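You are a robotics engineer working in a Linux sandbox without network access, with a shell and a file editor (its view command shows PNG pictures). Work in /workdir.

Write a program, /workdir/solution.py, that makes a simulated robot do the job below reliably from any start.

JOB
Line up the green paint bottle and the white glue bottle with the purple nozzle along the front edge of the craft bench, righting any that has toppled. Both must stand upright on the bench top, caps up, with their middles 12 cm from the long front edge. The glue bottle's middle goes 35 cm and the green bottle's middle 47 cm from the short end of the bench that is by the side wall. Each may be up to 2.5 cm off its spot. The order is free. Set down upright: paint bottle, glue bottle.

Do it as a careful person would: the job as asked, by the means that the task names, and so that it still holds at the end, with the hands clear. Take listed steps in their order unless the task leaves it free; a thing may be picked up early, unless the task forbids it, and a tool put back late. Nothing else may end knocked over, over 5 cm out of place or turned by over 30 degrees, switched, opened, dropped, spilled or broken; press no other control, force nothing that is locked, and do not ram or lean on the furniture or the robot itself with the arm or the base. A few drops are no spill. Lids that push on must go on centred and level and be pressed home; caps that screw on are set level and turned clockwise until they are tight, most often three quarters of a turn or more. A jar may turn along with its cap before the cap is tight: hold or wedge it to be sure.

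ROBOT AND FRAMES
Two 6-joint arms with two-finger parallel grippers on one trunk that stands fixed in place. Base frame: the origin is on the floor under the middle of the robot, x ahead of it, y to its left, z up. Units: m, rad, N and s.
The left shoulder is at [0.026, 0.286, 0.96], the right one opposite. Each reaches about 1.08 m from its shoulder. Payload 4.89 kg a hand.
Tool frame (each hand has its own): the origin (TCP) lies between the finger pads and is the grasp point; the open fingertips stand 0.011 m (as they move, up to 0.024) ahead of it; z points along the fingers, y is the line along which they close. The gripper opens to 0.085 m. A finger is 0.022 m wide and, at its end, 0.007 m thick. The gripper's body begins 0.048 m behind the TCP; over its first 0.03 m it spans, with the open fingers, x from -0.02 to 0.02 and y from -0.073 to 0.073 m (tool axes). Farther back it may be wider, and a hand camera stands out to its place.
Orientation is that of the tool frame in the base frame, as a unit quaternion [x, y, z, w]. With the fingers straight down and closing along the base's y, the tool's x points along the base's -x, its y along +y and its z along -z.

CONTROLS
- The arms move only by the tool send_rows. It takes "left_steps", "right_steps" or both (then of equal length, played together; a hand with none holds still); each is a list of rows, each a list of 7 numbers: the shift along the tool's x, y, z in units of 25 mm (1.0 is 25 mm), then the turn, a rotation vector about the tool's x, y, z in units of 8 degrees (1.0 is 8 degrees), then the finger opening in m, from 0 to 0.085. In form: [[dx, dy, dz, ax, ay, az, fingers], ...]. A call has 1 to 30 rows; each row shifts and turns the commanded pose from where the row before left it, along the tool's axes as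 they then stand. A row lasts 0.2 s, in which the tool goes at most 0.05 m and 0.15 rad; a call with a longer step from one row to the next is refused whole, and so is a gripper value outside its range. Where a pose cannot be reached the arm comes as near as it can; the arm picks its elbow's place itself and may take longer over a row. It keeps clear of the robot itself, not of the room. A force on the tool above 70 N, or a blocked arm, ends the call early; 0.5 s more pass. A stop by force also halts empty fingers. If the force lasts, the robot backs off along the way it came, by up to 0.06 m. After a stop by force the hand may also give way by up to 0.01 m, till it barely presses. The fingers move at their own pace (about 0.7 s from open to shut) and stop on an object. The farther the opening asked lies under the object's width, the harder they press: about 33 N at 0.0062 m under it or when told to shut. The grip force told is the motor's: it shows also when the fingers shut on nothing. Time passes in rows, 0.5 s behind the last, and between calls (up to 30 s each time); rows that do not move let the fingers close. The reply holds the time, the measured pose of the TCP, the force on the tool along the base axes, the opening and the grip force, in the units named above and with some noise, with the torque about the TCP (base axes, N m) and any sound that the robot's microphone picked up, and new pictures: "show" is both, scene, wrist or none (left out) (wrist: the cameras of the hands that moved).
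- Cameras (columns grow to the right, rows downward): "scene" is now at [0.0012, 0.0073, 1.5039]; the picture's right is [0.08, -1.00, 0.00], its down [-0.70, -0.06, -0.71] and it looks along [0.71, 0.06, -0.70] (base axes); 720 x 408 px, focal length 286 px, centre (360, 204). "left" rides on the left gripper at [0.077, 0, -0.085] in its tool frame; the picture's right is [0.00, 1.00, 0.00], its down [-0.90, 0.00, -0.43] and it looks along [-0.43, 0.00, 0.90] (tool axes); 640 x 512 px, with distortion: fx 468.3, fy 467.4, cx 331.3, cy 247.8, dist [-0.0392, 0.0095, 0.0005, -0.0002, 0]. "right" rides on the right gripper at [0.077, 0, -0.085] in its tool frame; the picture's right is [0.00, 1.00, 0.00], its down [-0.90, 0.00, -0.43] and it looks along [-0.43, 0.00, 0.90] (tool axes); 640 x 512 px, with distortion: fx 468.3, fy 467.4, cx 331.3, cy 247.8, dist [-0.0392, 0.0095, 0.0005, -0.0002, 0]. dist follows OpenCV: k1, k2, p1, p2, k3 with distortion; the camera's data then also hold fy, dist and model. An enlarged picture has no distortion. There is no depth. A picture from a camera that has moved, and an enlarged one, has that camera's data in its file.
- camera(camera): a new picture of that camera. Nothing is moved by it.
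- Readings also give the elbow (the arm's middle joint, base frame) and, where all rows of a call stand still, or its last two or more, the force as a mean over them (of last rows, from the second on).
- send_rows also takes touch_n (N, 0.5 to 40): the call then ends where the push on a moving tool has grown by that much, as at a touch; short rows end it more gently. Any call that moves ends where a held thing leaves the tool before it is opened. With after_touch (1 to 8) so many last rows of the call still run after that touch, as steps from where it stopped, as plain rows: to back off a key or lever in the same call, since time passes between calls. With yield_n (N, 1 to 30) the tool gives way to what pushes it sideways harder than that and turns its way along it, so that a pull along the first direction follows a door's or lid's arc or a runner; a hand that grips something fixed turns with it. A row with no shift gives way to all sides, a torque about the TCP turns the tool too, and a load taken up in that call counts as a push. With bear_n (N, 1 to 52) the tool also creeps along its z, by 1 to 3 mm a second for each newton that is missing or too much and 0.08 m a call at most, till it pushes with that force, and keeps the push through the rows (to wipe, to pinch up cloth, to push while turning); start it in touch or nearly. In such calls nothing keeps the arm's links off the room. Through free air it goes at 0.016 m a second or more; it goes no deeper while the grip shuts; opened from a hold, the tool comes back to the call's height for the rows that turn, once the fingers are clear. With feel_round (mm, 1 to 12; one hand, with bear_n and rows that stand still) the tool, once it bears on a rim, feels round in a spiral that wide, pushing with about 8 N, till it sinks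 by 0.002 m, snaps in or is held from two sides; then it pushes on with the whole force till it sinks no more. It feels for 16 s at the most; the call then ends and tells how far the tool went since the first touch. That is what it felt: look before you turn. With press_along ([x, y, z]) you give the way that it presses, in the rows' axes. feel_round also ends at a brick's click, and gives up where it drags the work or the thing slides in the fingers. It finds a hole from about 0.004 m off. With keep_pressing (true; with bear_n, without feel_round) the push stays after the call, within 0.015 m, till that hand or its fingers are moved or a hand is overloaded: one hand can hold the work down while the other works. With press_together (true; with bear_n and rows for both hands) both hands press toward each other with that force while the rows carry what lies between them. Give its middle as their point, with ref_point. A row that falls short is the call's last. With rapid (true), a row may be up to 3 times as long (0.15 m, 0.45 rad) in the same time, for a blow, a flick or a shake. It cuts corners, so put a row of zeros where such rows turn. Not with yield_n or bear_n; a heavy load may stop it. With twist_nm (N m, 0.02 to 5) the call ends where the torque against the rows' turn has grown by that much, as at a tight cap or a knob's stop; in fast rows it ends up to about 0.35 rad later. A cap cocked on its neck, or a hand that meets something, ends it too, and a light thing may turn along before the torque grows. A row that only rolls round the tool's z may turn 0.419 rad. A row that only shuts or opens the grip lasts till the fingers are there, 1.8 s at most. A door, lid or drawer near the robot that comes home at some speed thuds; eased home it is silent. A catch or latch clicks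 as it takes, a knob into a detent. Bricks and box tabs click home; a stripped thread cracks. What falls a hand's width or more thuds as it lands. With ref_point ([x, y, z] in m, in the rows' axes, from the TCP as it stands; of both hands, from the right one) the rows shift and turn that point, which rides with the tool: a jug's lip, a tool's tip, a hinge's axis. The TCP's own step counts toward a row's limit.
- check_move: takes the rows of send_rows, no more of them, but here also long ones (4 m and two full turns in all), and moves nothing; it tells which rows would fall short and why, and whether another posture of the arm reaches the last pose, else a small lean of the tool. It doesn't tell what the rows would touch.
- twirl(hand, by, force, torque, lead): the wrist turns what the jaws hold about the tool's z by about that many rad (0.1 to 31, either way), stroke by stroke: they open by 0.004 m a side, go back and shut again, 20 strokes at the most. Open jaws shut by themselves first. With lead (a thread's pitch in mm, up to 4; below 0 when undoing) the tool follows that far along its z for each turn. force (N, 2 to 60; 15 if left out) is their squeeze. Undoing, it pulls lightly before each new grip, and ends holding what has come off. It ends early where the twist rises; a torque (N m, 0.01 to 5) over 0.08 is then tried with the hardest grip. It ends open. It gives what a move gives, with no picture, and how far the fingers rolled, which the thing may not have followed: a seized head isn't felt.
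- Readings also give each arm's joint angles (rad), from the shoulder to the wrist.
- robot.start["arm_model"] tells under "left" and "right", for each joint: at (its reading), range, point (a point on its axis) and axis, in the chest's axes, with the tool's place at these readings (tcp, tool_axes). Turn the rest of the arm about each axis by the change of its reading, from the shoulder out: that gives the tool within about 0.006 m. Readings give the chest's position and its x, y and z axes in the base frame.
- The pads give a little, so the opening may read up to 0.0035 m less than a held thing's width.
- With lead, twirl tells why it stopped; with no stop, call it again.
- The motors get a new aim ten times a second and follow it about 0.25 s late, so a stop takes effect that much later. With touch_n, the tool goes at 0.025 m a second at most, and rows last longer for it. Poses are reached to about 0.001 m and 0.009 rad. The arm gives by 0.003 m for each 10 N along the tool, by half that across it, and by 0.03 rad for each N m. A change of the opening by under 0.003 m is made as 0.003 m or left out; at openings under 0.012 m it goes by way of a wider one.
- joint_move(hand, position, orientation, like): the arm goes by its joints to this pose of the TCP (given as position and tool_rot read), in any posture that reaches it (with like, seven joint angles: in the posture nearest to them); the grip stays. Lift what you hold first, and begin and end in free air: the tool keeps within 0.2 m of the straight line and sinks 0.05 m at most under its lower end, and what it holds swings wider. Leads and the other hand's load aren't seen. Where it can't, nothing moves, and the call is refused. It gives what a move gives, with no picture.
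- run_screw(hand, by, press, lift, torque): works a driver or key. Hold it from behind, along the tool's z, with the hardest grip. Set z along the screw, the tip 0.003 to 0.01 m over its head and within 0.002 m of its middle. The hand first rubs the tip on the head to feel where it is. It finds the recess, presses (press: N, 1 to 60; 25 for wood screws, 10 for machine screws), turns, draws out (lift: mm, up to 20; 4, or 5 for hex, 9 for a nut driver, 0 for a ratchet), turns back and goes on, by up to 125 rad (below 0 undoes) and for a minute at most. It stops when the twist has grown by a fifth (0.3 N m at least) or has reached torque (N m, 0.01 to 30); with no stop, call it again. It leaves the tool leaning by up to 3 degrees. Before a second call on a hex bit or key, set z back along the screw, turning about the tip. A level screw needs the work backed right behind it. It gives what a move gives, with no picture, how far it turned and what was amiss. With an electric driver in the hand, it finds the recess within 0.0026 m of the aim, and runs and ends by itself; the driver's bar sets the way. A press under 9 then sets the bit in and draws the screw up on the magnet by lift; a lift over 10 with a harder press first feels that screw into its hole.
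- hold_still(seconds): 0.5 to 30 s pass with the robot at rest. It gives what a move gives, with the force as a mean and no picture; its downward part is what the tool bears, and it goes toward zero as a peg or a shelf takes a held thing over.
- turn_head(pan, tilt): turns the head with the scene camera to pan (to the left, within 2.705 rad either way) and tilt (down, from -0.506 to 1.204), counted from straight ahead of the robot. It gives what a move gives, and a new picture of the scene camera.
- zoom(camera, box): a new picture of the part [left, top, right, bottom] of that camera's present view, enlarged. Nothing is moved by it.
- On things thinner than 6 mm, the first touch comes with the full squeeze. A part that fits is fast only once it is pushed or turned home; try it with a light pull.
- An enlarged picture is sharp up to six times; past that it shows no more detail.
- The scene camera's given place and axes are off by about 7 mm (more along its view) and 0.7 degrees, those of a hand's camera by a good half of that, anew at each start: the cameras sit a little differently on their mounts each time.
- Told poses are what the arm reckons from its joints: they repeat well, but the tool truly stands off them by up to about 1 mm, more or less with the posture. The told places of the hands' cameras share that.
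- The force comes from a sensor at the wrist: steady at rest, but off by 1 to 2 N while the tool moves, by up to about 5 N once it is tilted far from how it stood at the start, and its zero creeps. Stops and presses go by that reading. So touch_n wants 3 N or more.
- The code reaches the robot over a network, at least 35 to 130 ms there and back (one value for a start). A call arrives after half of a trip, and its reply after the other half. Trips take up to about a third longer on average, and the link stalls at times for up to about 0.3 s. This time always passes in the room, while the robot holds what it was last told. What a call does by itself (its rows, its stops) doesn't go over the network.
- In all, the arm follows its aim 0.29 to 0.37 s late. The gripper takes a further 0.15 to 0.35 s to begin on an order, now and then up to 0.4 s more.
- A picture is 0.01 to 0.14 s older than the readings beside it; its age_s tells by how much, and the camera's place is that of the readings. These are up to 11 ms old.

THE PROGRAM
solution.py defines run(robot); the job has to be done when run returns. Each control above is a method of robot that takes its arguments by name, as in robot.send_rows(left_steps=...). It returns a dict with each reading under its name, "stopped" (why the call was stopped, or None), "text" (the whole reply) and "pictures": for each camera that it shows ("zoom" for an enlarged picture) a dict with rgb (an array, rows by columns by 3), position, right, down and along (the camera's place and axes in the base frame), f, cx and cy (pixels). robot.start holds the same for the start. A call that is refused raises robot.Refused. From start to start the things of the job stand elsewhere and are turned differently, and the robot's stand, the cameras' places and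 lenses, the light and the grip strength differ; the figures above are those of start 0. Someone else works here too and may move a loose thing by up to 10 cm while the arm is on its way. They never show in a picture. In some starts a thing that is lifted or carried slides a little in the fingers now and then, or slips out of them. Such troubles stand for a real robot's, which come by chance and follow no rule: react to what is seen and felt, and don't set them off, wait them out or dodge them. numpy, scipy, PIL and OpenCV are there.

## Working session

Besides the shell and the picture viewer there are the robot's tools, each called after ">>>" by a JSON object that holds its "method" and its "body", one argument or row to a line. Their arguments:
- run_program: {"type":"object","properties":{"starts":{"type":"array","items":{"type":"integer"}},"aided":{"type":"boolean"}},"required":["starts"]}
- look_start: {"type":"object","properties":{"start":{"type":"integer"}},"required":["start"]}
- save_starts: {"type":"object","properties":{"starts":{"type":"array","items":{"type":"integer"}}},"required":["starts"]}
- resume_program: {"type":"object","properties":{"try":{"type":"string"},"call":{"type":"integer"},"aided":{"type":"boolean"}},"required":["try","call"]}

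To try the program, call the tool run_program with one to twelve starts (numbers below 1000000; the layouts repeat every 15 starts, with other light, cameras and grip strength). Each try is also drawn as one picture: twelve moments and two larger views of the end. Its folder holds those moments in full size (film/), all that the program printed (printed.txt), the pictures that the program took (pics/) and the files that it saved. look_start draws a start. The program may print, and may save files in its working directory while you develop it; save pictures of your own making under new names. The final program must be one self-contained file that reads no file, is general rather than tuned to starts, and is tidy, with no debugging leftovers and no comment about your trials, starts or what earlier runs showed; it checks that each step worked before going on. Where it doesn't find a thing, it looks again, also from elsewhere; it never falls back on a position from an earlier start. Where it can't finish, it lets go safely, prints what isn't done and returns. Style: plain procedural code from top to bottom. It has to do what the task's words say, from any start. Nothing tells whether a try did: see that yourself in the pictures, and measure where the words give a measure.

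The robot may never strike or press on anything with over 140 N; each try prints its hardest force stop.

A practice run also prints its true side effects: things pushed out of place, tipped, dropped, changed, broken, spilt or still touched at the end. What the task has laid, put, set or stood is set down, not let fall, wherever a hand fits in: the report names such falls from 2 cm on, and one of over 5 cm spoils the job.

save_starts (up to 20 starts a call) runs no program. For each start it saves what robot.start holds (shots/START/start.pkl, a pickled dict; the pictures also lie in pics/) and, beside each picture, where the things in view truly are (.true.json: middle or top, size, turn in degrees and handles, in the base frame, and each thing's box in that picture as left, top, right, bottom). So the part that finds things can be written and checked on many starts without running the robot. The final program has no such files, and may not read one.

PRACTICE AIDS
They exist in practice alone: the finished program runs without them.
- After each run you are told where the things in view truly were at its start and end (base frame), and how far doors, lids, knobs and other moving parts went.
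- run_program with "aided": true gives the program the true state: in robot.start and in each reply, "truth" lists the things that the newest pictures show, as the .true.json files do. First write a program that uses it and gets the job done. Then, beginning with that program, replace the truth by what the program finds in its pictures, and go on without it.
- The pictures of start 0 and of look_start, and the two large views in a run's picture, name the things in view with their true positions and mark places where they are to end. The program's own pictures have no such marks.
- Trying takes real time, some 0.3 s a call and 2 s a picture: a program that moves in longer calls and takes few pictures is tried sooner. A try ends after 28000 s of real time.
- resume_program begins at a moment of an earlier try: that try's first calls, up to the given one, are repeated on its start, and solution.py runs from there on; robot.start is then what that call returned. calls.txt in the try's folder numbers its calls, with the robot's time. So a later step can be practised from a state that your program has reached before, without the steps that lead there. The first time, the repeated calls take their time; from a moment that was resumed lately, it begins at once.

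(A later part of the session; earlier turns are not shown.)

```bash
cd /workdir; ls; ls dev; cat dev/build.sh; wc -l dev/p*.py; cat dev/p1_head.py
```

```text
__pycache__
dev
pics
runs
shots
solution.py
start0
base.py
build.sh
clean.py
col.py
mont.py
p1_head.py
p2_vision.py
p3_arm.py
p4_move.py
p5_task.py
p9_debug.py
prof.py
t_cal.py
t_rough.py
t_vis.py
util.py
#!/bin/bash
cd /workdir/dev
cat p1_head.py p2_vision.py p3_arm.py p4_move.py p5_task.py > clean.py
if [ "$1" = clean ]; then cp clean.py ../solution.py; else cat clean.py p9_debug.py $2 > ../solution.py; fi
python3 -m py_compile ../solution.py && wc -l ../solution.py
  148 dev/p1_head.py
  300 dev/p2_vision.py
   83 dev/p3_arm.py
  265 dev/p4_move.py
  233 dev/p5_task.py
   53 dev/p9_debug.py
   17 dev/prof.py
 1099 total
"""Stand the paint bottle and the glue bottle on their spots at the front of the craft bench.

Poses are 4 x 4 matrices in the base frame. The bench's frame has its origin on the top, at the
front corner by the side wall, with x into the bench and y along the front edge. A thing's frame
has its origin in the middle of its foot, with z toward its top and x along its wide side.
"""
import cv2
import numpy as np
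from scipy.optimize import least_squares, minimize
from scipy.spatial.transform import Rotation

HANDS = ("left", "right")
UP = np.array([0.0, 0.0, 1.0])
OPEN = 0.085
FINGERTIP = 0.011        # how far the open fingertips stand ahead of the TCP
SQUEEZE = 0.008          # the fingers are sent this far under a thing's width
APPROACH = 0.16          # length of the straight way in to a grip
RETREAT = 0.09           # length of the straight way out
CARRY_HEIGHT = 0.016     # gap between a carried thing and the bench
ON_SPOT = 0.013          # a bottle farther than this from its spot is set down anew

BENCH_DEPTH, BENCH_LENGTH = 0.61, 1.96
USUAL_BENCH_HEIGHT = 0.85    # a first guess; the true height is measured
WALL_GAP = 0.08              # the arms go no farther than this past the bench's end
BACK_ROW = (0.29, 0.33)      # from this depth on, things of up to this height may stand

# Colour classes of a pixel, and how well each class speaks for each kind of surface.
UNSEEN, WOOD, GREEN, PURPLE, PINK, WHITE, DARK, OTHER = range(8)
EVIDENCE = {
    "green":       [0, -1.0, 1.0, -1.0, -1.0, -0.4, 0.0, -0.5],
    "green label": [0, -1.0, 0.8, -1.0, -1.0, 0.8, 0.3, 0.0],
    "white":       [0, -1.0, -1.0, -1.0, -1.0, 1.0, -0.1, 0.0],
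    "dark label":  [0, -1.0, -1.0, 0.6, -0.5, 0.8, 0.5, 0.0],
    "purple":      [0, -2.0, -2.0, 3.0, -1.0, -1.5, 0.0, -1.0],
    "pink":        [0, -1.0, -1.0, -1.0, 1.0, -0.7, -0.2, -0.2],
}

# outline: rings (height, half width, half thickness, squareness, surface up to the next ring).
# mark: the colour to search for, and the height at which it shows.
# A grip is (height on the axis, angle to the axis, TCP's distance short of the axis, width).
THINGS = {
    "paint bottle": {
        "outline": [(0.0, 0.0283, 0.0283, 2, "green"), (0.022, 0.0283, 0.0283, 2, "green label"),
                    (0.078, 0.0283, 0.0283, 2, "green"), (0.128, 0.0283, 0.0283, 2, "green"),
                    (0.142, 0.0195, 0.0195, 2, "white"), (0.161, 0.020, 0.020, 2, None)],
        "mark": (GREEN, 0.09),
        "standing grip": (0.126, 15, 0.0, 0.056),
        "lying grip": (0.089, 65, 0.003, 0.056),
        "spot": (0.12, 0.47),
    },
    "glue bottle": {
        "outline": [(0.0, 0.0325, 0.021, 2.6, "dark label"), (0.088, 0.0325, 0.021, 2.6, "white"),
                    (0.100, 0.0320, 0.0205, 2.6, "white"), (0.133, 0.0140, 0.0140, 2, "purple"),
                    (0.150, 0.0145, 0.0145, 2, "purple"), (0.151, 0.0075, 0.0075, 2, "purple"),
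                    (0.175, 0.0035, 0.0035, 2, None)],
        "mark": (PURPLE, 0.146),
        "standing grip": (0.152, 15, 0.0, 0.029),
        "lying grip": (0.075, 65, 0.006, 0.064),
        "spot": (0.12, 0.35),
    },
    "eraser": {
        "outline": [(0.0, 0.011, 0.007, 6, "pink"), (0.055, 0.011, 0.007, 6, None)],
        "mark": (PINK, 0.0275),
        "lying grip": (0.040, 55, 0.024, 0.021),
    },
}
BOTTLES = ("paint bottle", "glue bottle")


# ---------------------------------------------------------------- geometry

def unit(vector):
    return np.asarray(vector, float) / np.linalg.norm(vector)


def turn(rotation_vector):
    return Rotation.from_rotvec(rotation_vector).as_matrix()


def make_pose(position, rotation=np.eye(3)):
    pose = np.eye(4)
    pose[:3, :3], pose[:3, 3] = rotation, position
    return pose


def axes_from(z, x_hint):
    """The rotation whose z axis is z and whose x axis is nearest to x_hint."""
    z = unit(z)
    y = unit(np.cross(z, x_hint))
    return np.column_stack([np.cross(y, z), y, z])


def shifted(pose, shift):
    return make_pose(pose[:3, 3] + shift, pose[:3, :3])


def backed(tool, distance):
    return shifted(tool, -distance * tool[:3, 2])


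def to_world(pose, points):
    return np.asarray(points) @ pose[:3, :3].T + pose[:3, 3]


def to_local(pose, points):
    return (np.asarray(points) - pose[:3, 3]) @ pose[:3, :3]


def outline_rings(name):
    """Points round each ring of a thing's outline, in its own frame."""
    angles = np.linspace(0, 2 * np.pi, 24, endpoint=False)
    c, s = np.cos(angles), np.sin(angles)
    return np.array([np.column_stack([a * np.sign(c) * np.abs(c) ** (2 / power),
                                      b * np.sign(s) * np.abs(s) ** (2 / power), 0 * c + z])
                     for z, a, b, power, _ in THINGS[name]["outline"]])


RINGS = {name: outline_rings(name) for name in THINGS}


def length_of(name):
    return THINGS[name]["outline"][-1][0]


def middle_of(name, pose):
    return to_world(pose, UP * length_of(name) / 2)


def lowest_of(name, pose):
    return to_world(pose, RINGS[name])[..., 2].min()


def is_standing(pose):
    return pose[2, 2] > 0.7


def over_bench(bench, point):
    depth, along, _ = to_local(bench, point)
    return 0 < depth < BENCH_DEPTH and 0 < along < BENCH_LENGTH


def resting_pose(name, x, y, heading, lean, height):
    """A thing with its middle over (x, y), leant toward the heading, resting at that height."""
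    rotation = turn(UP * (heading + np.pi / 2)) @ turn([lean, 0, 0])
    pose = make_pose([x, y, 0] - rotation[:, 2] * length_of(name) / 2, rotation)
    return shifted(pose, UP * (height - lowest_of(name, pose)))
```

```bash
cd /workdir; cat dev/p2_vision.py
```

```text
# ---------------------------------------------------------------- pictures

def project(view, points):
    """Pixels of points in the base frame, and their depths."""
    local = to_local(view["pose"], points)
    depth = local[..., 2]
    return view["centre"] + view["f"] * local[..., :2] / np.maximum(depth, 1e-3)[..., None], depth


def on_level(view, pixels, height):
    """Where the pixels' rays meet the level at that height (far off, if they point away from it)."""
    flat = (np.asarray(pixels) - view["centre"]) / view["f"]
    rays = flat @ view["pose"][:3, :2].T + view["pose"][:3, 2]
    return view["pose"][:3, 3] + rays * (height - view["pose"][2, 3]) / np.minimum(rays[..., 2:], -1e-3)


def colour_classes(rgb):
    """The class of each pixel, by its colour ratios, with the bench's wood as the reference."""
    smooth = cv2.GaussianBlur(rgb.astype(np.float32), (0, 0), 0.8) + 8
    red, blue = np.log(smooth[..., 0] / smooth[..., 1]), np.log(smooth[..., 2] / smooth[..., 1])
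    light = smooth.max(axis=2) / 160
    woody = (red > 0.05) & (red < 0.42) & (blue < -0.3) & (light > 0.45)
    if woody.mean() > 0.08:
        red += np.clip(0.22 - np.median(red[woody]), -0.1, 0.1)
        blue += np.clip(-0.41 - np.median(blue[woody]), -0.1, 0.1)
        light /= np.median(light[woody])
    classes = np.full(red.shape, OTHER, np.uint8)
    classes[(np.abs(red) < 0.2) & (blue > -0.2) & (blue < 0.25) & (red - blue < 0.3)] = WHITE
    classes[(red > 0.1) & (red < 0.4) & (blue < -0.25) & (red - blue > 0.44)] = WOOD
    classes[(red > 0.2) & (red < 0.62) & (blue > -0.1) & (blue < 0.2)] = PINK
    classes[light < 0.3] = DARK
    classes[(red < -0.35) & (blue > red + 0.15) & (blue < -0.02)] = GREEN
    classes[(blue > 0.33) & (red > 0.12) & (blue > red)] = PURPLE
    return classes


def make_view(picture, mount=np.eye(4)):
    """A picture without distortion, in grey and as colour classes, with the camera's true pose."""
    rgb, f, centre = picture["rgb"], picture["f"], np.array([picture["cx"], picture["cy"]])
    if picture.get("dist") is not None:
        ideal = np.array([[f, 0, centre[0]], [0, f, centre[1]], [0, 0, 1]])
        lens = ideal.copy()
        lens[1, 1] = picture.get("fy", f)
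        rgb = cv2.undistort(rgb, lens, np.asarray(picture["dist"], float), None, ideal)
    rotation = np.column_stack([picture["right"], picture["down"], picture["along"]])
    return {"pose": make_pose(picture["position"], rotation) @ mount, "f": f, "centre": centre,
            "grey": cv2.cvtColor(rgb, cv2.COLOR_RGB2GRAY), "classes": colour_classes(rgb)}


def hide(view, points):
    """Mark the part of the view that the hull of these points covers as unseen."""
    pixels, depth = project(view, points)
    if (depth > 0.01).sum() > 2:
        cv2.fillConvexPoly(view["classes"], cv2.convexHull(pixels[depth > 0.01].astype(np.int32)), UNSEEN)


def hide_fingers(view, tool, opening):
    tip, inner = FINGERTIP + 0.002 + 0.013 * np.sqrt(max(0.0, 1 - opening / OPEN)), opening / 2 - 0.001
    section = ((inner, tip), (inner + 0.012, tip), (inner, -0.06), (0.085, -0.06))
    for side in (-1, 1):
        hide(view, to_world(tool, [[x, side * y, z] for x in (-0.013, 0.013) for y, z in section]))


def hide_balls(view, balls):
    directions = np.array([unit(step) for step in np.array(list(np.ndindex(3, 3, 3))) - 1 if step.any()])
    for ball in balls:
        hide(view, ball[:3] + 1.1 * ball[3] * directions)


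def classes_at(view, points):
    """The colour class that the view shows at each point."""
    pixels, depth = project(view, points)
    rows, columns = view["classes"].shape
    u, v = np.rint(pixels[..., 0]).astype(int), np.rint(pixels[..., 1]).astype(int)
    inside = (depth > 0.02) & (u >= 0) & (u < columns) & (v >= 0) & (v < rows)
    return np.where(inside, view["classes"][v * inside, u * inside], UNSEEN)


def climb(score, start, steps, rounds=2):
    """The parameters near start that give the highest score."""
    best = np.array(start, float)
    for shrink in 0.4 ** np.arange(rounds):
        simplex = np.vstack([np.zeros(len(steps)), np.eye(len(steps))]) * shrink
        found = minimize(lambda offset: -score(best + offset * steps), simplex[0], method="Nelder-Mead",
                         options={"initial_simplex": simplex, "xatol": 0.02, "fatol": np.inf})
        best = best + found.x * steps
    return best


# ---------------------------------------------------------------- the bench in pictures

def rough_bench(view, height):
    """The bench's frame from a far view: a wooden top with no wood right of it or behind it."""
    cell, cells = 0.01, 340
    ticks = (np.arange(cells) - cells / 2) * cell
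    grid = np.stack(np.meshgrid(ticks, ticks, [height], indexing="ij"), axis=-1)[:, :, 0]
    depth = round(BENCH_DEPTH / cell)

    def wood_share(sums, x0, x1, y0, y1):
        """For every place of the corner: from -1 (no wood in that patch) to 1 (all wood)."""
        def at(x, y):
            return sums[20 + x:cells - 80 + x, 20 + y:cells - 100 + y]
        total = at(x1, y1) - at(x0, y1) - at(x1, y0) + at(x0, y0)
        return total[..., 0] / np.maximum(total[..., 1], 0.5 * (x1 - x0) * (y1 - y0))

    best_score, best = 2.8, None
    for heading in np.radians(np.arange(-180, 180, 2.5)):
        rotation = turn(UP * heading)
        if rotation[:, 0] @ view["pose"][:3, 2] < 0:
            continue
        classes = classes_at(view, grid @ rotation.T)
        seen = (classes != UNSEEN).astype(np.float32)
        sums = cv2.integral(np.dstack([np.where(classes == WOOD, seen, -seen), seen]))
        score = (wood_share(sums, 0, depth, 0, 100) + wood_share(sums, 0, depth, 0, 15)
                 - wood_share(sums, 0, depth, -15, 0) - wood_share(sums, depth, depth + 12, 0, 100)
                 - 0.5 * wood_share(sums, -12, 0, 0, 100))
        i, j = np.unravel_index(score.argmax(), score.shape)
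        if score[i, j] > best_score and (rotation.T @ view["pose"][:3, 3])[0] < grid[20 + i, 0, 0]:
            best_score, best = score[i, j], make_pose(rotation @ grid[20 + i, 20 + j], rotation)
    return best


def calibrate(views, height):
    """How a hand's camera truly sits, and the bench's height, from marks on the wood seen in
    several views. None if too few marks agree."""
    sift, marks = cv2.SIFT_create(1500, contrastThreshold=0.008), []
    for view in views:
        wood = cv2.morphologyEx((view["classes"] == WOOD).astype(np.uint8), cv2.MORPH_CLOSE, np.ones((11, 11)))
        points, looks = sift.detectAndCompute(view["grey"], cv2.erode(wood, np.ones((9, 9))))
        if len(points) < 20:
            return None
        marks.append((np.array([point.pt for point in points]), looks))
    pairs = []
    for a, b in ((0, 1), (0, 2), (1, 2)):
        matches = [(first.queryIdx, first.trainIdx) for first, second in
                   cv2.BFMatcher().knnMatch(marks[a][1], marks[b][1], k=2) if first.distance < 0.8 * second.distance]
        in_a, in_b = np.array(matches, int).reshape(-1, 2).T
        pairs.append((a, marks[a][0][in_a], b, marks[b][0][in_b]))

    def mount(values):
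        return make_pose(values[:3], turn(values[3:6]))

    def misses(values):
        moved = [dict(view, pose=view["pose"] @ mount(values)) for view in views]
        return np.vstack([on_level(moved[a], in_a, values[6]) - on_level(moved[b], in_b, values[6])
                          for a, in_a, b, in_b in pairs])[:, :2]

    def agreement(values, scale):
        return 1 / (1 + np.sum(misses(values) ** 2, axis=1) / scale ** 2)

    values = max((np.append(np.zeros(6), height + rise) for rise in np.arange(-0.12, 0.125, 0.01)),
                 key=lambda v: agreement(v, 0.01).sum())
    expected = np.array([0.004] * 3 + [0.008] * 3)
    for scale in (0.015, 0.008, 0.004, 0.002, 0.001, 0.001):
        weights = agreement(values, scale) ** 2
        weights = np.sqrt(30 * weights / max(weights.sum(), 1.0))[:, None] / 0.001
        values = least_squares(lambda v: np.append(misses(v) * weights, v[:6] / expected), values, x_scale=0.01).x
    agreed = (agreement(values, 0.002) > 0.5).sum()
    return (mount(values), values[6]) if agreed >= 30 and np.abs(values[:6] / expected).max() < 5 else None


def exact_bench(view, bench, height):
    """The bench's frame from a view straight down on its corner; None if the edges don't show."""
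    def frame(values):
        return make_pose([values[0], values[1], height], turn(UP * values[2]))

    def contrasts(values, band):
        across = np.linspace(0.1, 1, 8) * band
        front = np.stack(np.meshgrid(across, np.arange(0.01, 0.5, 0.004), [0]), axis=-1).reshape(-1, 3)
        end = np.stack(np.meshgrid(np.arange(0.01, 0.25, 0.003), across, [0]), axis=-1).reshape(-1, 3)
        result = []
        for points, mirror in ((front, [-1, 1, 1]), (end, [1, -1, 1])):
            inner = classes_at(view, to_world(frame(values), points))
            outer = classes_at(view, to_world(frame(values), points * mirror))
            seen = (inner != UNSEEN) & (outer != UNSEEN)
            difference = (inner[seen] == WOOD).sum() - (outer[seen] == WOOD).sum()
            result.append(difference / max(seen.sum(), 0.4 * len(points)))
        return result

    values = [bench[0, 3], bench[1, 3], np.arctan2(bench[1, 0], bench[0, 0])]
    for band in (0.10, 0.03, 0.008):
        values = climb(lambda v: sum(contrasts(v, band)), values, np.array([0.4, 0.4, 1.2]) * band)
    return frame(values) if min(contrasts(values, 0.008)) > 0.6 else None


# ---------------------------------------------------------------- things in pictures

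def draw_thing(view, name, pose):
    """Counts of pixels for each part of the thing (rows) and each colour class (columns)."""
    rings = RINGS[name]
    counts = np.zeros((len(rings) - 1, 8))
    pixels, depth = project(view, to_world(pose, rings))
    low = np.maximum(pixels.min(axis=(0, 1)), 0).astype(int)
    high = np.minimum(pixels.max(axis=(0, 1)) + 2, view["classes"].shape[::-1]).astype(int)
    if depth.min() < 0.005 or (high <= low).any():
        return counts
    classes = view["classes"][low[1]:high[1], low[0]:high[0]]
    parts = np.zeros(classes.shape, np.uint8)
    corners = np.rint((pixels - low) * 8).astype(np.int32)
    eye, heights = to_local(pose, view["pose"][:3, 3])[2], rings[:, 0, 2]
    for i in np.argsort(-np.maximum(heights[:-1] - eye, eye - heights[1:])):
        hull = cv2.convexHull(corners[i:i + 2].reshape(-1, 2))
        cv2.fillConvexPoly(parts, hull, 8 * (int(i) + 1), shift=3)
    return np.bincount((parts + classes).ravel(), minlength=8 * len(rings)).reshape(-1, 8)[1:]


def evidence_table(name):
    return np.array([EVIDENCE[ring[4]] for ring in THINGS[name]["outline"][:-1]])


def match_score(view, name, pose):
    return (draw_thing(view, name, pose) * evidence_table(name)).sum()


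def match_quality(view, name, pose):
    """From -1 to 1: how well the picture agrees with the thing in that pose."""
    counts, table = draw_thing(view, name, pose)[:, 1:], evidence_table(name)[:, 1:]
    marked = table.argmax(axis=1) + 1 == THINGS[name]["mark"][0]
    got, most = (counts * table).sum(axis=1), counts.sum(axis=1) * table.max(axis=1)
    return min(got.sum() / (most.sum() + 20), got[marked].sum() / (most[marked].sum() + 20) + 0.15)


def share_in_view(view, name, pose):
    return (classes_at(view, to_world(pose, RINGS[name])) != UNSEEN).mean()


def shows(view, name, pose, least_share):
    return share_in_view(view, name, pose) >= least_share and match_quality(view, name, pose) > 0.55


def marks_on_bench(view, name, bench):
    """Places on the bench where the view shows the thing's colour, the largest patch first."""
    colour, mark_height = THINGS[name]["mark"]
    _, _, stats, centres = cv2.connectedComponentsWithStats((view["classes"] == colour).astype(np.uint8))
    order = 1 + np.argsort(-stats[1:, cv2.CC_STAT_AREA])
    places = on_level(view, centres[order[stats[order, cv2.CC_STAT_AREA] >= 8]], bench[2, 3] + mark_height / 2)
    return [place for place in places if over_bench(bench, place)]


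def find_resting(view, name, bench, least_share=0.75):
    """The pose of a thing that stands or lies on the bench; None if the view doesn't show it."""
    height, (colour, mark_height) = bench[2, 3], THINGS[name]["mark"]
    _, _, stats, centres = cv2.connectedComponentsWithStats((view["classes"] == colour).astype(np.uint8))
    areas = stats[1:, cv2.CC_STAT_AREA]
    best_score, best = 0, None
    for blob in np.argsort(-areas)[:6]:
        for lean, level in ((0, mark_height), (np.pi / 2, THINGS[name]["outline"][0][2])):
            mark = on_level(view, centres[1 + blob], height + level)
            if areas[blob] < max(8, 0.05 * areas.max()) or not over_bench(bench, mark):
                continue

            def pose(values):
                return resting_pose(name, *values, lean, height)

            def score(values):
                return match_score(view, name, pose(values))

            offset = np.sin(lean) * (mark_height - length_of(name) / 2)
            seeds = [[mark[0] - offset * np.cos(a), mark[1] - offset * np.sin(a), a]
                     for a in np.radians(np.arange(0, 360 if lean else 180, 20))]
            for seed in sorted(seeds, key=score, reverse=True)[:3 if lean else 1]:
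                values = climb(score, seed, np.array([0.012, 0.012, 0.2]))
                if score(values) > best_score and shows(view, name, pose(values), least_share):
                    best_score, best = score(values), pose(values)
    return best


def find_propped(view, bottle, height):
    """The eraser's pose if it leans on the foot of the lying bottle, else None."""
    axis, across = bottle[:3, 2], np.cross(UP, bottle[:3, 2])

    def pose(values):
        side, twist, lean = values
        free = resting_pose("eraser", *(bottle[:3, 3] + side * across)[:2],
                            np.arctan2(axis[1], axis[0]) + twist, lean, height)
        return shifted(free, -axis * to_local(bottle, to_world(free, RINGS["eraser"]))[..., 2].max())

    def score(values):
        return match_score(view, "eraser", pose(values))

    seed = max(([side, 0, lean] for side in (-0.012, 0, 0.012) for lean in (0.2, 0.4, 0.6)), key=score)
    found = pose(climb(score, seed, np.array([0.005, 0.1, 0.1])))
    return found if is_standing(found) and match_quality(view, "eraser", found) > 0.3 else None


def find_in_hand(view, name, tool, hold):
    """The thing's pose in the tool's frame, after it may have slid or swung between the pads."""
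    def slid(values):
        return make_pose(values[:3], turn([0, values[3], 0])) @ hold

    def score(values):
        return match_score(view, name, tool @ slid(values))

    slides = (np.zeros(3), -0.012 * hold[:3, 2], -0.025 * hold[:3, 2], np.array([0, 0, 0.012]))
    seeds = [[*slide, swing] for slide in slides for swing in (0, -0.2, 0.2, -0.5, 0.5)]
    found = [climb(score, seed, np.array([0.005, 0.003, 0.005, 0.08]))
             for seed in sorted(seeds, key=score, reverse=True)[:2]]
    return slid(max(found, key=score))
```

```bash
cd /workdir; cat dev/p3_arm.py dev/p4_move.py
```

```text
# ---------------------------------------------------------------- the arms' geometry

# Balls (x, y, z, radius) that cover the open hand, in the tool's frame; the fingertips come first.
HAND_BALLS = np.array(
    [[0, side * y, z, radius] for y, z, radius in
     ((0.047, 0.0, 0.012), (0.052, -0.025, 0.016), (0.055, -0.055, 0.022)) for side in (-1, 1)]
    + [[0, 0, -0.08, 0.035], [0.077, 0, -0.095, 0.028], [0, 0, -0.125, 0.045], [0, 0, -0.18, 0.045],
       [0, 0, -0.24, 0.05], [0, 0, -0.27, 0.05]])
FINGER_BALLS = 6


def read_arm(start, hand):
    """The arm's joints and tool in the base frame, at the joint readings 'at'."""
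    model = start["arm_model"][hand]
    chest = make_pose(start["chest position"], np.array(start["chest axes"]).T)
    return {"at": np.array(model["at"]), "range": np.array(model["range"]),
            "points": to_world(chest, model["point"]), "axes": np.array(model["axis"]) @ chest[:3, :3].T,
            "tool": chest @ make_pose(model["tcp"], np.array(model["tool_axes"]).T)}


def forward(arm, joints):
    """For rows of joint angles: the tool's poses, and a point and the axis of every joint."""
    chain = np.tile(np.eye(4), (len(joints), 1, 1))
    points, axes = [], []
    for point, axis, change in zip(arm["points"], arm["axes"], (joints - arm["at"]).T):
        points.append(chain[:, :3, :3] @ point + chain[:, :3, 3])
        axes.append(chain[:, :3, :3] @ axis)
        step = np.tile(np.eye(4), (len(joints), 1, 1))
        step[:, :3, :3] = turn(change[:, None] * axis)
        step[:, :3, 3] = point - step[:, :3, :3] @ point
        chain = chain @ step
    return chain @ arm["tool"], np.stack(points, axis=1), np.stack(axes, axis=1)


def inverse(arm, tools):
    """Joint angles (elbow up) for each tool pose, and whether they reach it with room to spare."""
    tools = np.asarray(tools)
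    joints = np.tile(arm["at"], (len(tools), 1))
    misses, active = np.ones(len(tools)), np.arange(len(tools))
    for _ in range(40):
        reached, points, axes = forward(arm, joints[active])
        twist = Rotation.from_matrix(tools[active, :3, :3] @ reached[:, :3, :3].transpose(0, 2, 1))
        error = np.hstack([tools[active, :3, 3] - reached[:, :3, 3], 0.3 * twist.as_rotvec()])
        effect = np.concatenate([np.cross(axes, reached[:, None, :3, 3] - points), 0.3 * axes], axis=2)
        normal = effect.transpose(0, 2, 1) @ effect + 1e-4 * np.eye(6)
        change = (effect @ np.linalg.solve(normal, error[..., None]))[..., 0]
        joints[active] += change / np.maximum(1, np.abs(change).max(axis=1, keepdims=True) / 0.3)
        misses[active] = np.linalg.norm(error, axis=1)
        active = np.flatnonzero(misses > 3e-4)
        if not len(active):
            break
    joints[:, 6] = (joints[:, 6] + np.pi) % (2 * np.pi) - np.pi
    room = np.minimum(joints - arm["range"][:, 0], arm["range"][:, 1] - joints)
    good = (misses < 1e-3) & (np.delete(room, 2, axis=1).min(axis=1) > 0.15) & (joints[:, 3] > 0.35)
    return joints, good & (np.abs(joints[:, 5] - np.pi / 2) < 1.2)


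def arm_balls(arm, joints):
    """Balls (x, y, z, radius) that cover the hand and the arm, for rows of joint angles."""
    tools, points, axes = forward(arm, joints)
    shoulder, elbow, forearm_end, wrist = points[:, 1], points[:, 3], points[:, 4], points[:, 5]
    upper_end = elbow - axes[:, 1] * np.sum((elbow - shoulder) * axes[:, 1], axis=1, keepdims=True)
    centres = [(tools @ np.append(ball[:3], 1))[:, :3] for ball in HAND_BALLS]
    radii = list(HAND_BALLS[:, 3])
    for start, end, count, radius in ((forearm_end, wrist, 3, 0.058), (elbow, forearm_end, 8, 0.05),
                                      (upper_end, elbow, 3, 0.072), (shoulder, upper_end, 8, 0.062)):
        centres += [start + (end - start) * share for share in np.linspace(0, 1, count)]
        radii += [radius] * count
    return np.dstack([np.stack(centres, axis=1), np.tile(radii, (len(joints), 1))])


def thing_balls(name, pose):
    outline = np.array([ring[:2] for ring in THINGS[name]["outline"]])
    heights = np.linspace(0.15, 0.92, 6) * length_of(name)
    return np.column_stack([to_world(pose, heights[:, None] * UP), np.interp(heights, *outline.T) + 0.002])


def least_gap(balls, others):
    """The smallest gap between two sets of balls."""
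    apart = np.linalg.norm(balls.reshape(-1, 1, 4)[..., :3] - others[:, :3], axis=2)
    return (apart - balls.reshape(-1, 1, 4)[..., 3] - others[:, 3]).min(initial=1.0)


# ---------------------------------------------------------------- moving

def tool_of(job, hand):
    now = job["now"]
    return make_pose(now[hand + "_position"], Rotation.from_quat(now[hand + "_tool_rot"]).as_matrix())


def joints_of(job, hand):
    return np.array(job["now"][hand + "_joint angles"])


def opening_of(job, hand):
    return job["now"][hand + "_gripper_width"]


def other_hand(hand):
    return HANDS[1 - HANDS.index(hand)]


def rows_through(tool, poses, opening, step, swing):
    """Rows that take the tool straight from pose to pose, at most step and swing in each."""
    rows = []
    for pose in poses:
        shift = pose[:3, 3] - tool[:3, 3]
        twist = Rotation.from_matrix(tool[:3, :3].T @ pose[:3, :3]).as_rotvec()
        count = max(1, int(np.ceil(max(np.linalg.norm(shift) / step, np.linalg.norm(twist) / swing))))
        for i in range(count):
            along_tool = shift @ tool[:3, :3] @ turn(twist * i / count)
            rows.append(np.concatenate([along_tool / count / 0.025, twist / count / np.radians(8), [opening]]).tolist())
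        tool = pose
    return rows


def play(job, hand, poses, opening=OPEN, step=0.045, swing=0.14, **options):
    """Move the tool through the poses; False if the move was stopped or refused."""
    robot = job["robot"]
    rows = rows_through(tool_of(job, hand), poses, opening, step, swing)
    for first in range(0, len(rows), 30):
        try:
            job["now"] = robot.send_rows(**{hand + "_steps": rows[first:first + 30]}, **options)
        except robot.Refused:
            return False
        if job["now"]["stopped"]:
            return False
    return True


def has_reached(job, hand, pose, within=0.005):
    tool = tool_of(job, hand)
    return (np.linalg.norm(tool[:3, 3] - pose[:3, 3]) < within
            and np.linalg.norm(tool[:3, :3] - pose[:3, :3]) < 0.06)


def set_fingers(job, hand, opening):
    play(job, hand, [tool_of(job, hand)] * 3, opening)


def park_pose(job, hand):
    """Hand down, high and drawn back, with the arm square to the bench."""
    inward, along = job["bench"][:3, 0], job["bench"][:3, 1]
    place = job["arms"][hand]["points"][0] + 0.38 * inward + (-0.125 if hand == "left" else 0.125) * along
    return make_pose([place[0], place[1], job["bench"][2, 3] + 0.39], axes_from(-UP, -inward))


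def things_around(job, leave_out=None):
    """Balls that cover the known things on the bench."""
    return np.vstack([np.zeros((0, 4))] + [thing_balls(name, pose) for name, pose in job["things"].items()
                                           if name != leave_out])


def obstacles(job, hand, leave_out=None, parked=False):
    """Balls that the arm must miss: the head, known things and the other arm, as it is or parked."""
    other = other_hand(hand)
    arm = job["arms"][other]
    joints = inverse(arm, [park_pose(job, other)])[0] if parked else joints_of(job, other)[None]
    return np.vstack([np.append(job["head"], 0.09), things_around(job, leave_out), arm_balls(arm, joints)[0]])


def clearances(job, balls, others):
    """An arm's least gap to the bench, the wall and the others, and its least gap to the back row."""
    depth, along, height = np.moveaxis(to_local(job["bench"], balls[..., :3]), -1, 0)
    room = np.minimum(np.maximum(height, -depth), along + WALL_GAP) - balls[..., 3]
    back_row = np.maximum(BACK_ROW[0] - depth, height - BACK_ROW[1]) - balls[..., 3]
    return min(room.min(), least_gap(balls, others)), back_row.min()


def travel(job, hand, target):
    """Take the empty hand to the target, by the first of a few ways that keeps clear of everything."""
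    if has_reached(job, hand, target):
        return True
    arm, tool, others = job["arms"][hand], tool_of(job, hand), obstacles(job, hand)
    high = job["bench"][2, 3] + 0.36
    above_here, above_there = (shifted(pose, UP * max(0.0, high - pose[2, 3])) for pose in (tool, target))
    best_gap, best = -1.0, None
    for stops in ([], [above_here], [above_there], [above_here, above_there], [above_here, park_pose(job, hand)]):
        goals, good = inverse(arm, stops + [target])
        if not good.all():
            continue
        way = joints_of(job, hand)[None]
        for goal in goals:
            count = 1 + int(np.abs(goal - way[-1]).max() / 0.12)
            way = np.vstack([way, np.linspace(way[-1], goal, count + 1)[1:]])
        balls = arm_balls(arm, way)
        at_ends = np.minimum(clearances(job, balls[[0, -1]], others), 0.03)
        gap = min(np.min(clearances(job, balls, others) - at_ends), -0.003)
        if gap > best_gap:
            best_gap, best = gap, way
    if best_gap < -0.015:
        return False
    play(job, hand, list(forward(arm, best)[0][1:-1]) + [target, target])
    if not job["now"]["stopped"] and not has_reached(job, hand, target) and has_reached(job, hand, target, 0.03):
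        play(job, hand, [target])
    return has_reached(job, hand, target)


def bring(job, hand, target):
    """Park the other arm and take this hand to the target."""
    other = other_hand(hand)
    travel(job, other, park_pose(job, other))
    return travel(job, hand, target)


def back_out(job, hand, distance=RETREAT):
    """Open the fingers and draw the hand back the way it came in."""
    if opening_of(job, hand) < OPEN - 0.004:
        set_fingers(job, hand, OPEN)
    play(job, hand, [backed(tool_of(job, hand), distance)], step=0.02)


# ---------------------------------------------------------------- looking

def hand_view(job, hand):
    job["now"] = job["robot"].camera(camera=hand)
    view = make_view(job["now"]["pictures"][hand], job["mounts"].get(hand, np.eye(4)))
    hide_fingers(view, tool_of(job, hand), opening_of(job, hand))
    return view


def head_view(job, reply):
    job["now"] = reply
    view = make_view(reply["pictures"]["scene"])
    for hand in HANDS:
        hide_balls(view, arm_balls(job["arms"][hand], joints_of(job, hand)[None])[0])
    return view


def viewing_pose(job, hand, depth, along, slant=None, heading=0.0):
    """The tool pose from which the hand's camera sees that place, slanting in from the front."""
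    bench = job["bench"]
    if slant is None:
        slant = np.arctan(max(0.06, depth - 0.08) / 0.42)
    ahead = turn(UP * heading) @ bench[:3, 0]
    sight = np.sin(slant) * ahead - np.cos(slant) * UP
    camera = make_pose(to_world(bench, [depth, along, 0]) - 0.43 * sight, axes_from(sight, np.cross(UP, ahead)))
    return camera @ np.linalg.inv(job["cameras"][hand])


def choose_viewer(job, poses_for):
    """The hand that reaches its viewing poses with the least stretch; None if neither does."""
    costs = {}
    for hand in HANDS:
        joints, good = inverse(job["arms"][hand], poses_for(hand))
        gap, _ = clearances(job, arm_balls(job["arms"][hand], joints), obstacles(job, hand, parked=True))
        if good.all() and gap > 0.01:
            costs[hand] = -joints[:, 3].min() - 0.3 * (not has_reached(job, hand, park_pose(job, hand)))
    return min(costs, key=costs.get, default=None)


def calibration_poses(job, hand, along):
    return [viewing_pose(job, hand, 0.13, along, 0.65, -0.7), viewing_pose(job, hand, 0.13, along, 0.65, 0.7),
            viewing_pose(job, hand, 0.12, along)]


def calibrate_hand(job, hand, along):
    """Look at one patch of the bench from three sides; gives the bench's height, or None."""
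    views = []
    job["mounts"].pop(hand, None)
    for pose in calibration_poses(job, hand, along):
        if not bring(job, hand, pose):
            return None
        views.append(hand_view(job, hand))
    found = calibrate(views, job["bench"][2, 3])
    if found is None:
        return None
    job["mounts"][hand] = found[0]
    return found[1]


def make_ready(job, hand):
    """Calibrate the hand's camera, once, on the patch of bench in front of that arm."""
    if hand not in job["mounts"]:
        calibrate_hand(job, hand, max(0.2, to_local(job["bench"], park_pose(job, hand)[:3, 3])[1]))
        job["mounts"].setdefault(hand, np.eye(4))


def measure_bench(job):
    """Refine the rough bench frame with a hand's camera; False if the corner isn't there."""
    hand = choose_viewer(job, lambda h: calibration_poses(job, h, 0.2))
    height = calibrate_hand(job, hand, 0.2) if hand else None
    if height is None:
        return False
    job["bench"][2, 3] = height
    for along in (0.2, 0.12, 0.17):
        if not bring(job, hand, viewing_pose(job, hand, 0.12, along)):
            return False
        bench = exact_bench(hand_view(job, hand), job["bench"], height)
        if bench is not None:
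            job["bench"] = bench
            if to_local(bench, (tool_of(job, hand) @ job["cameras"][hand])[:3, 3])[0] > 0.02:
                return True
    return False


def find_bench(job):
    """Find the bench from the head, turning it if need be, and measure it from a hand."""
    robot = job["robot"]
    pan = robot.start["head pan, tilt"][0]
    for sweep in (None, 0.0, -0.4, 0.4, -0.9, 0.9):
        reply = robot.start if sweep is None else robot.turn_head(pan=float(pan + sweep), tilt=0.7)
        job["bench"] = rough_bench(head_view(job, reply), USUAL_BENCH_HEIGHT)
        if job["bench"] is not None and measure_bench(job):
            return True
    return False


def survey(job, place):
    """Look down on a place and note the things seen there; forget those that have gone from it."""
    depth, along, _ = to_local(job["bench"], place)
    depth, along = np.clip(depth, 0.05, 0.45), max(along, 0.12)
    hand = choose_viewer(job, lambda h: [viewing_pose(job, h, depth, along)])
    if hand is None:
        return
    make_ready(job, hand)
    if not bring(job, hand, viewing_pose(job, hand, depth, along)):
        return
    view = hand_view(job, hand)
    for name in THINGS:
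        pose = find_resting(view, name, job["bench"])
        if name == "eraser" and "paint bottle" in job["fresh"] and not is_standing(job["things"]["paint bottle"]):
            propped = find_propped(view, job["things"]["paint bottle"], job["bench"][2, 3])
            pose = pose if propped is None else propped
        if pose is not None:
            job["things"][name] = pose
            job["fresh"].add(name)


def locate(job, name):
    """Look for the thing where it last was, then where the head sees it, then along the bench."""
    if name not in job["fresh"] and name in job["things"]:
        survey(job, middle_of(name, job["things"][name]))
    if name in job["fresh"]:
        return True
    job["things"].pop(name, None)
    view = head_view(job, job["robot"].camera(camera="scene"))
    seen = find_resting(view, name, job["bench"], 0.5)
    places = ([] if seen is None else [middle_of(name, seen)]) + marks_on_bench(view, name, job["bench"])[:1]
    places += [to_world(job["bench"], [depth, along, 0]) for depth in (0.15, 0.35)
               for along in (0.6, 0.4, 0.2, 0.8, 1.0)]
    for place in places:
        survey(job, place)
        if name in job["fresh"]:
            return True
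    return False
```

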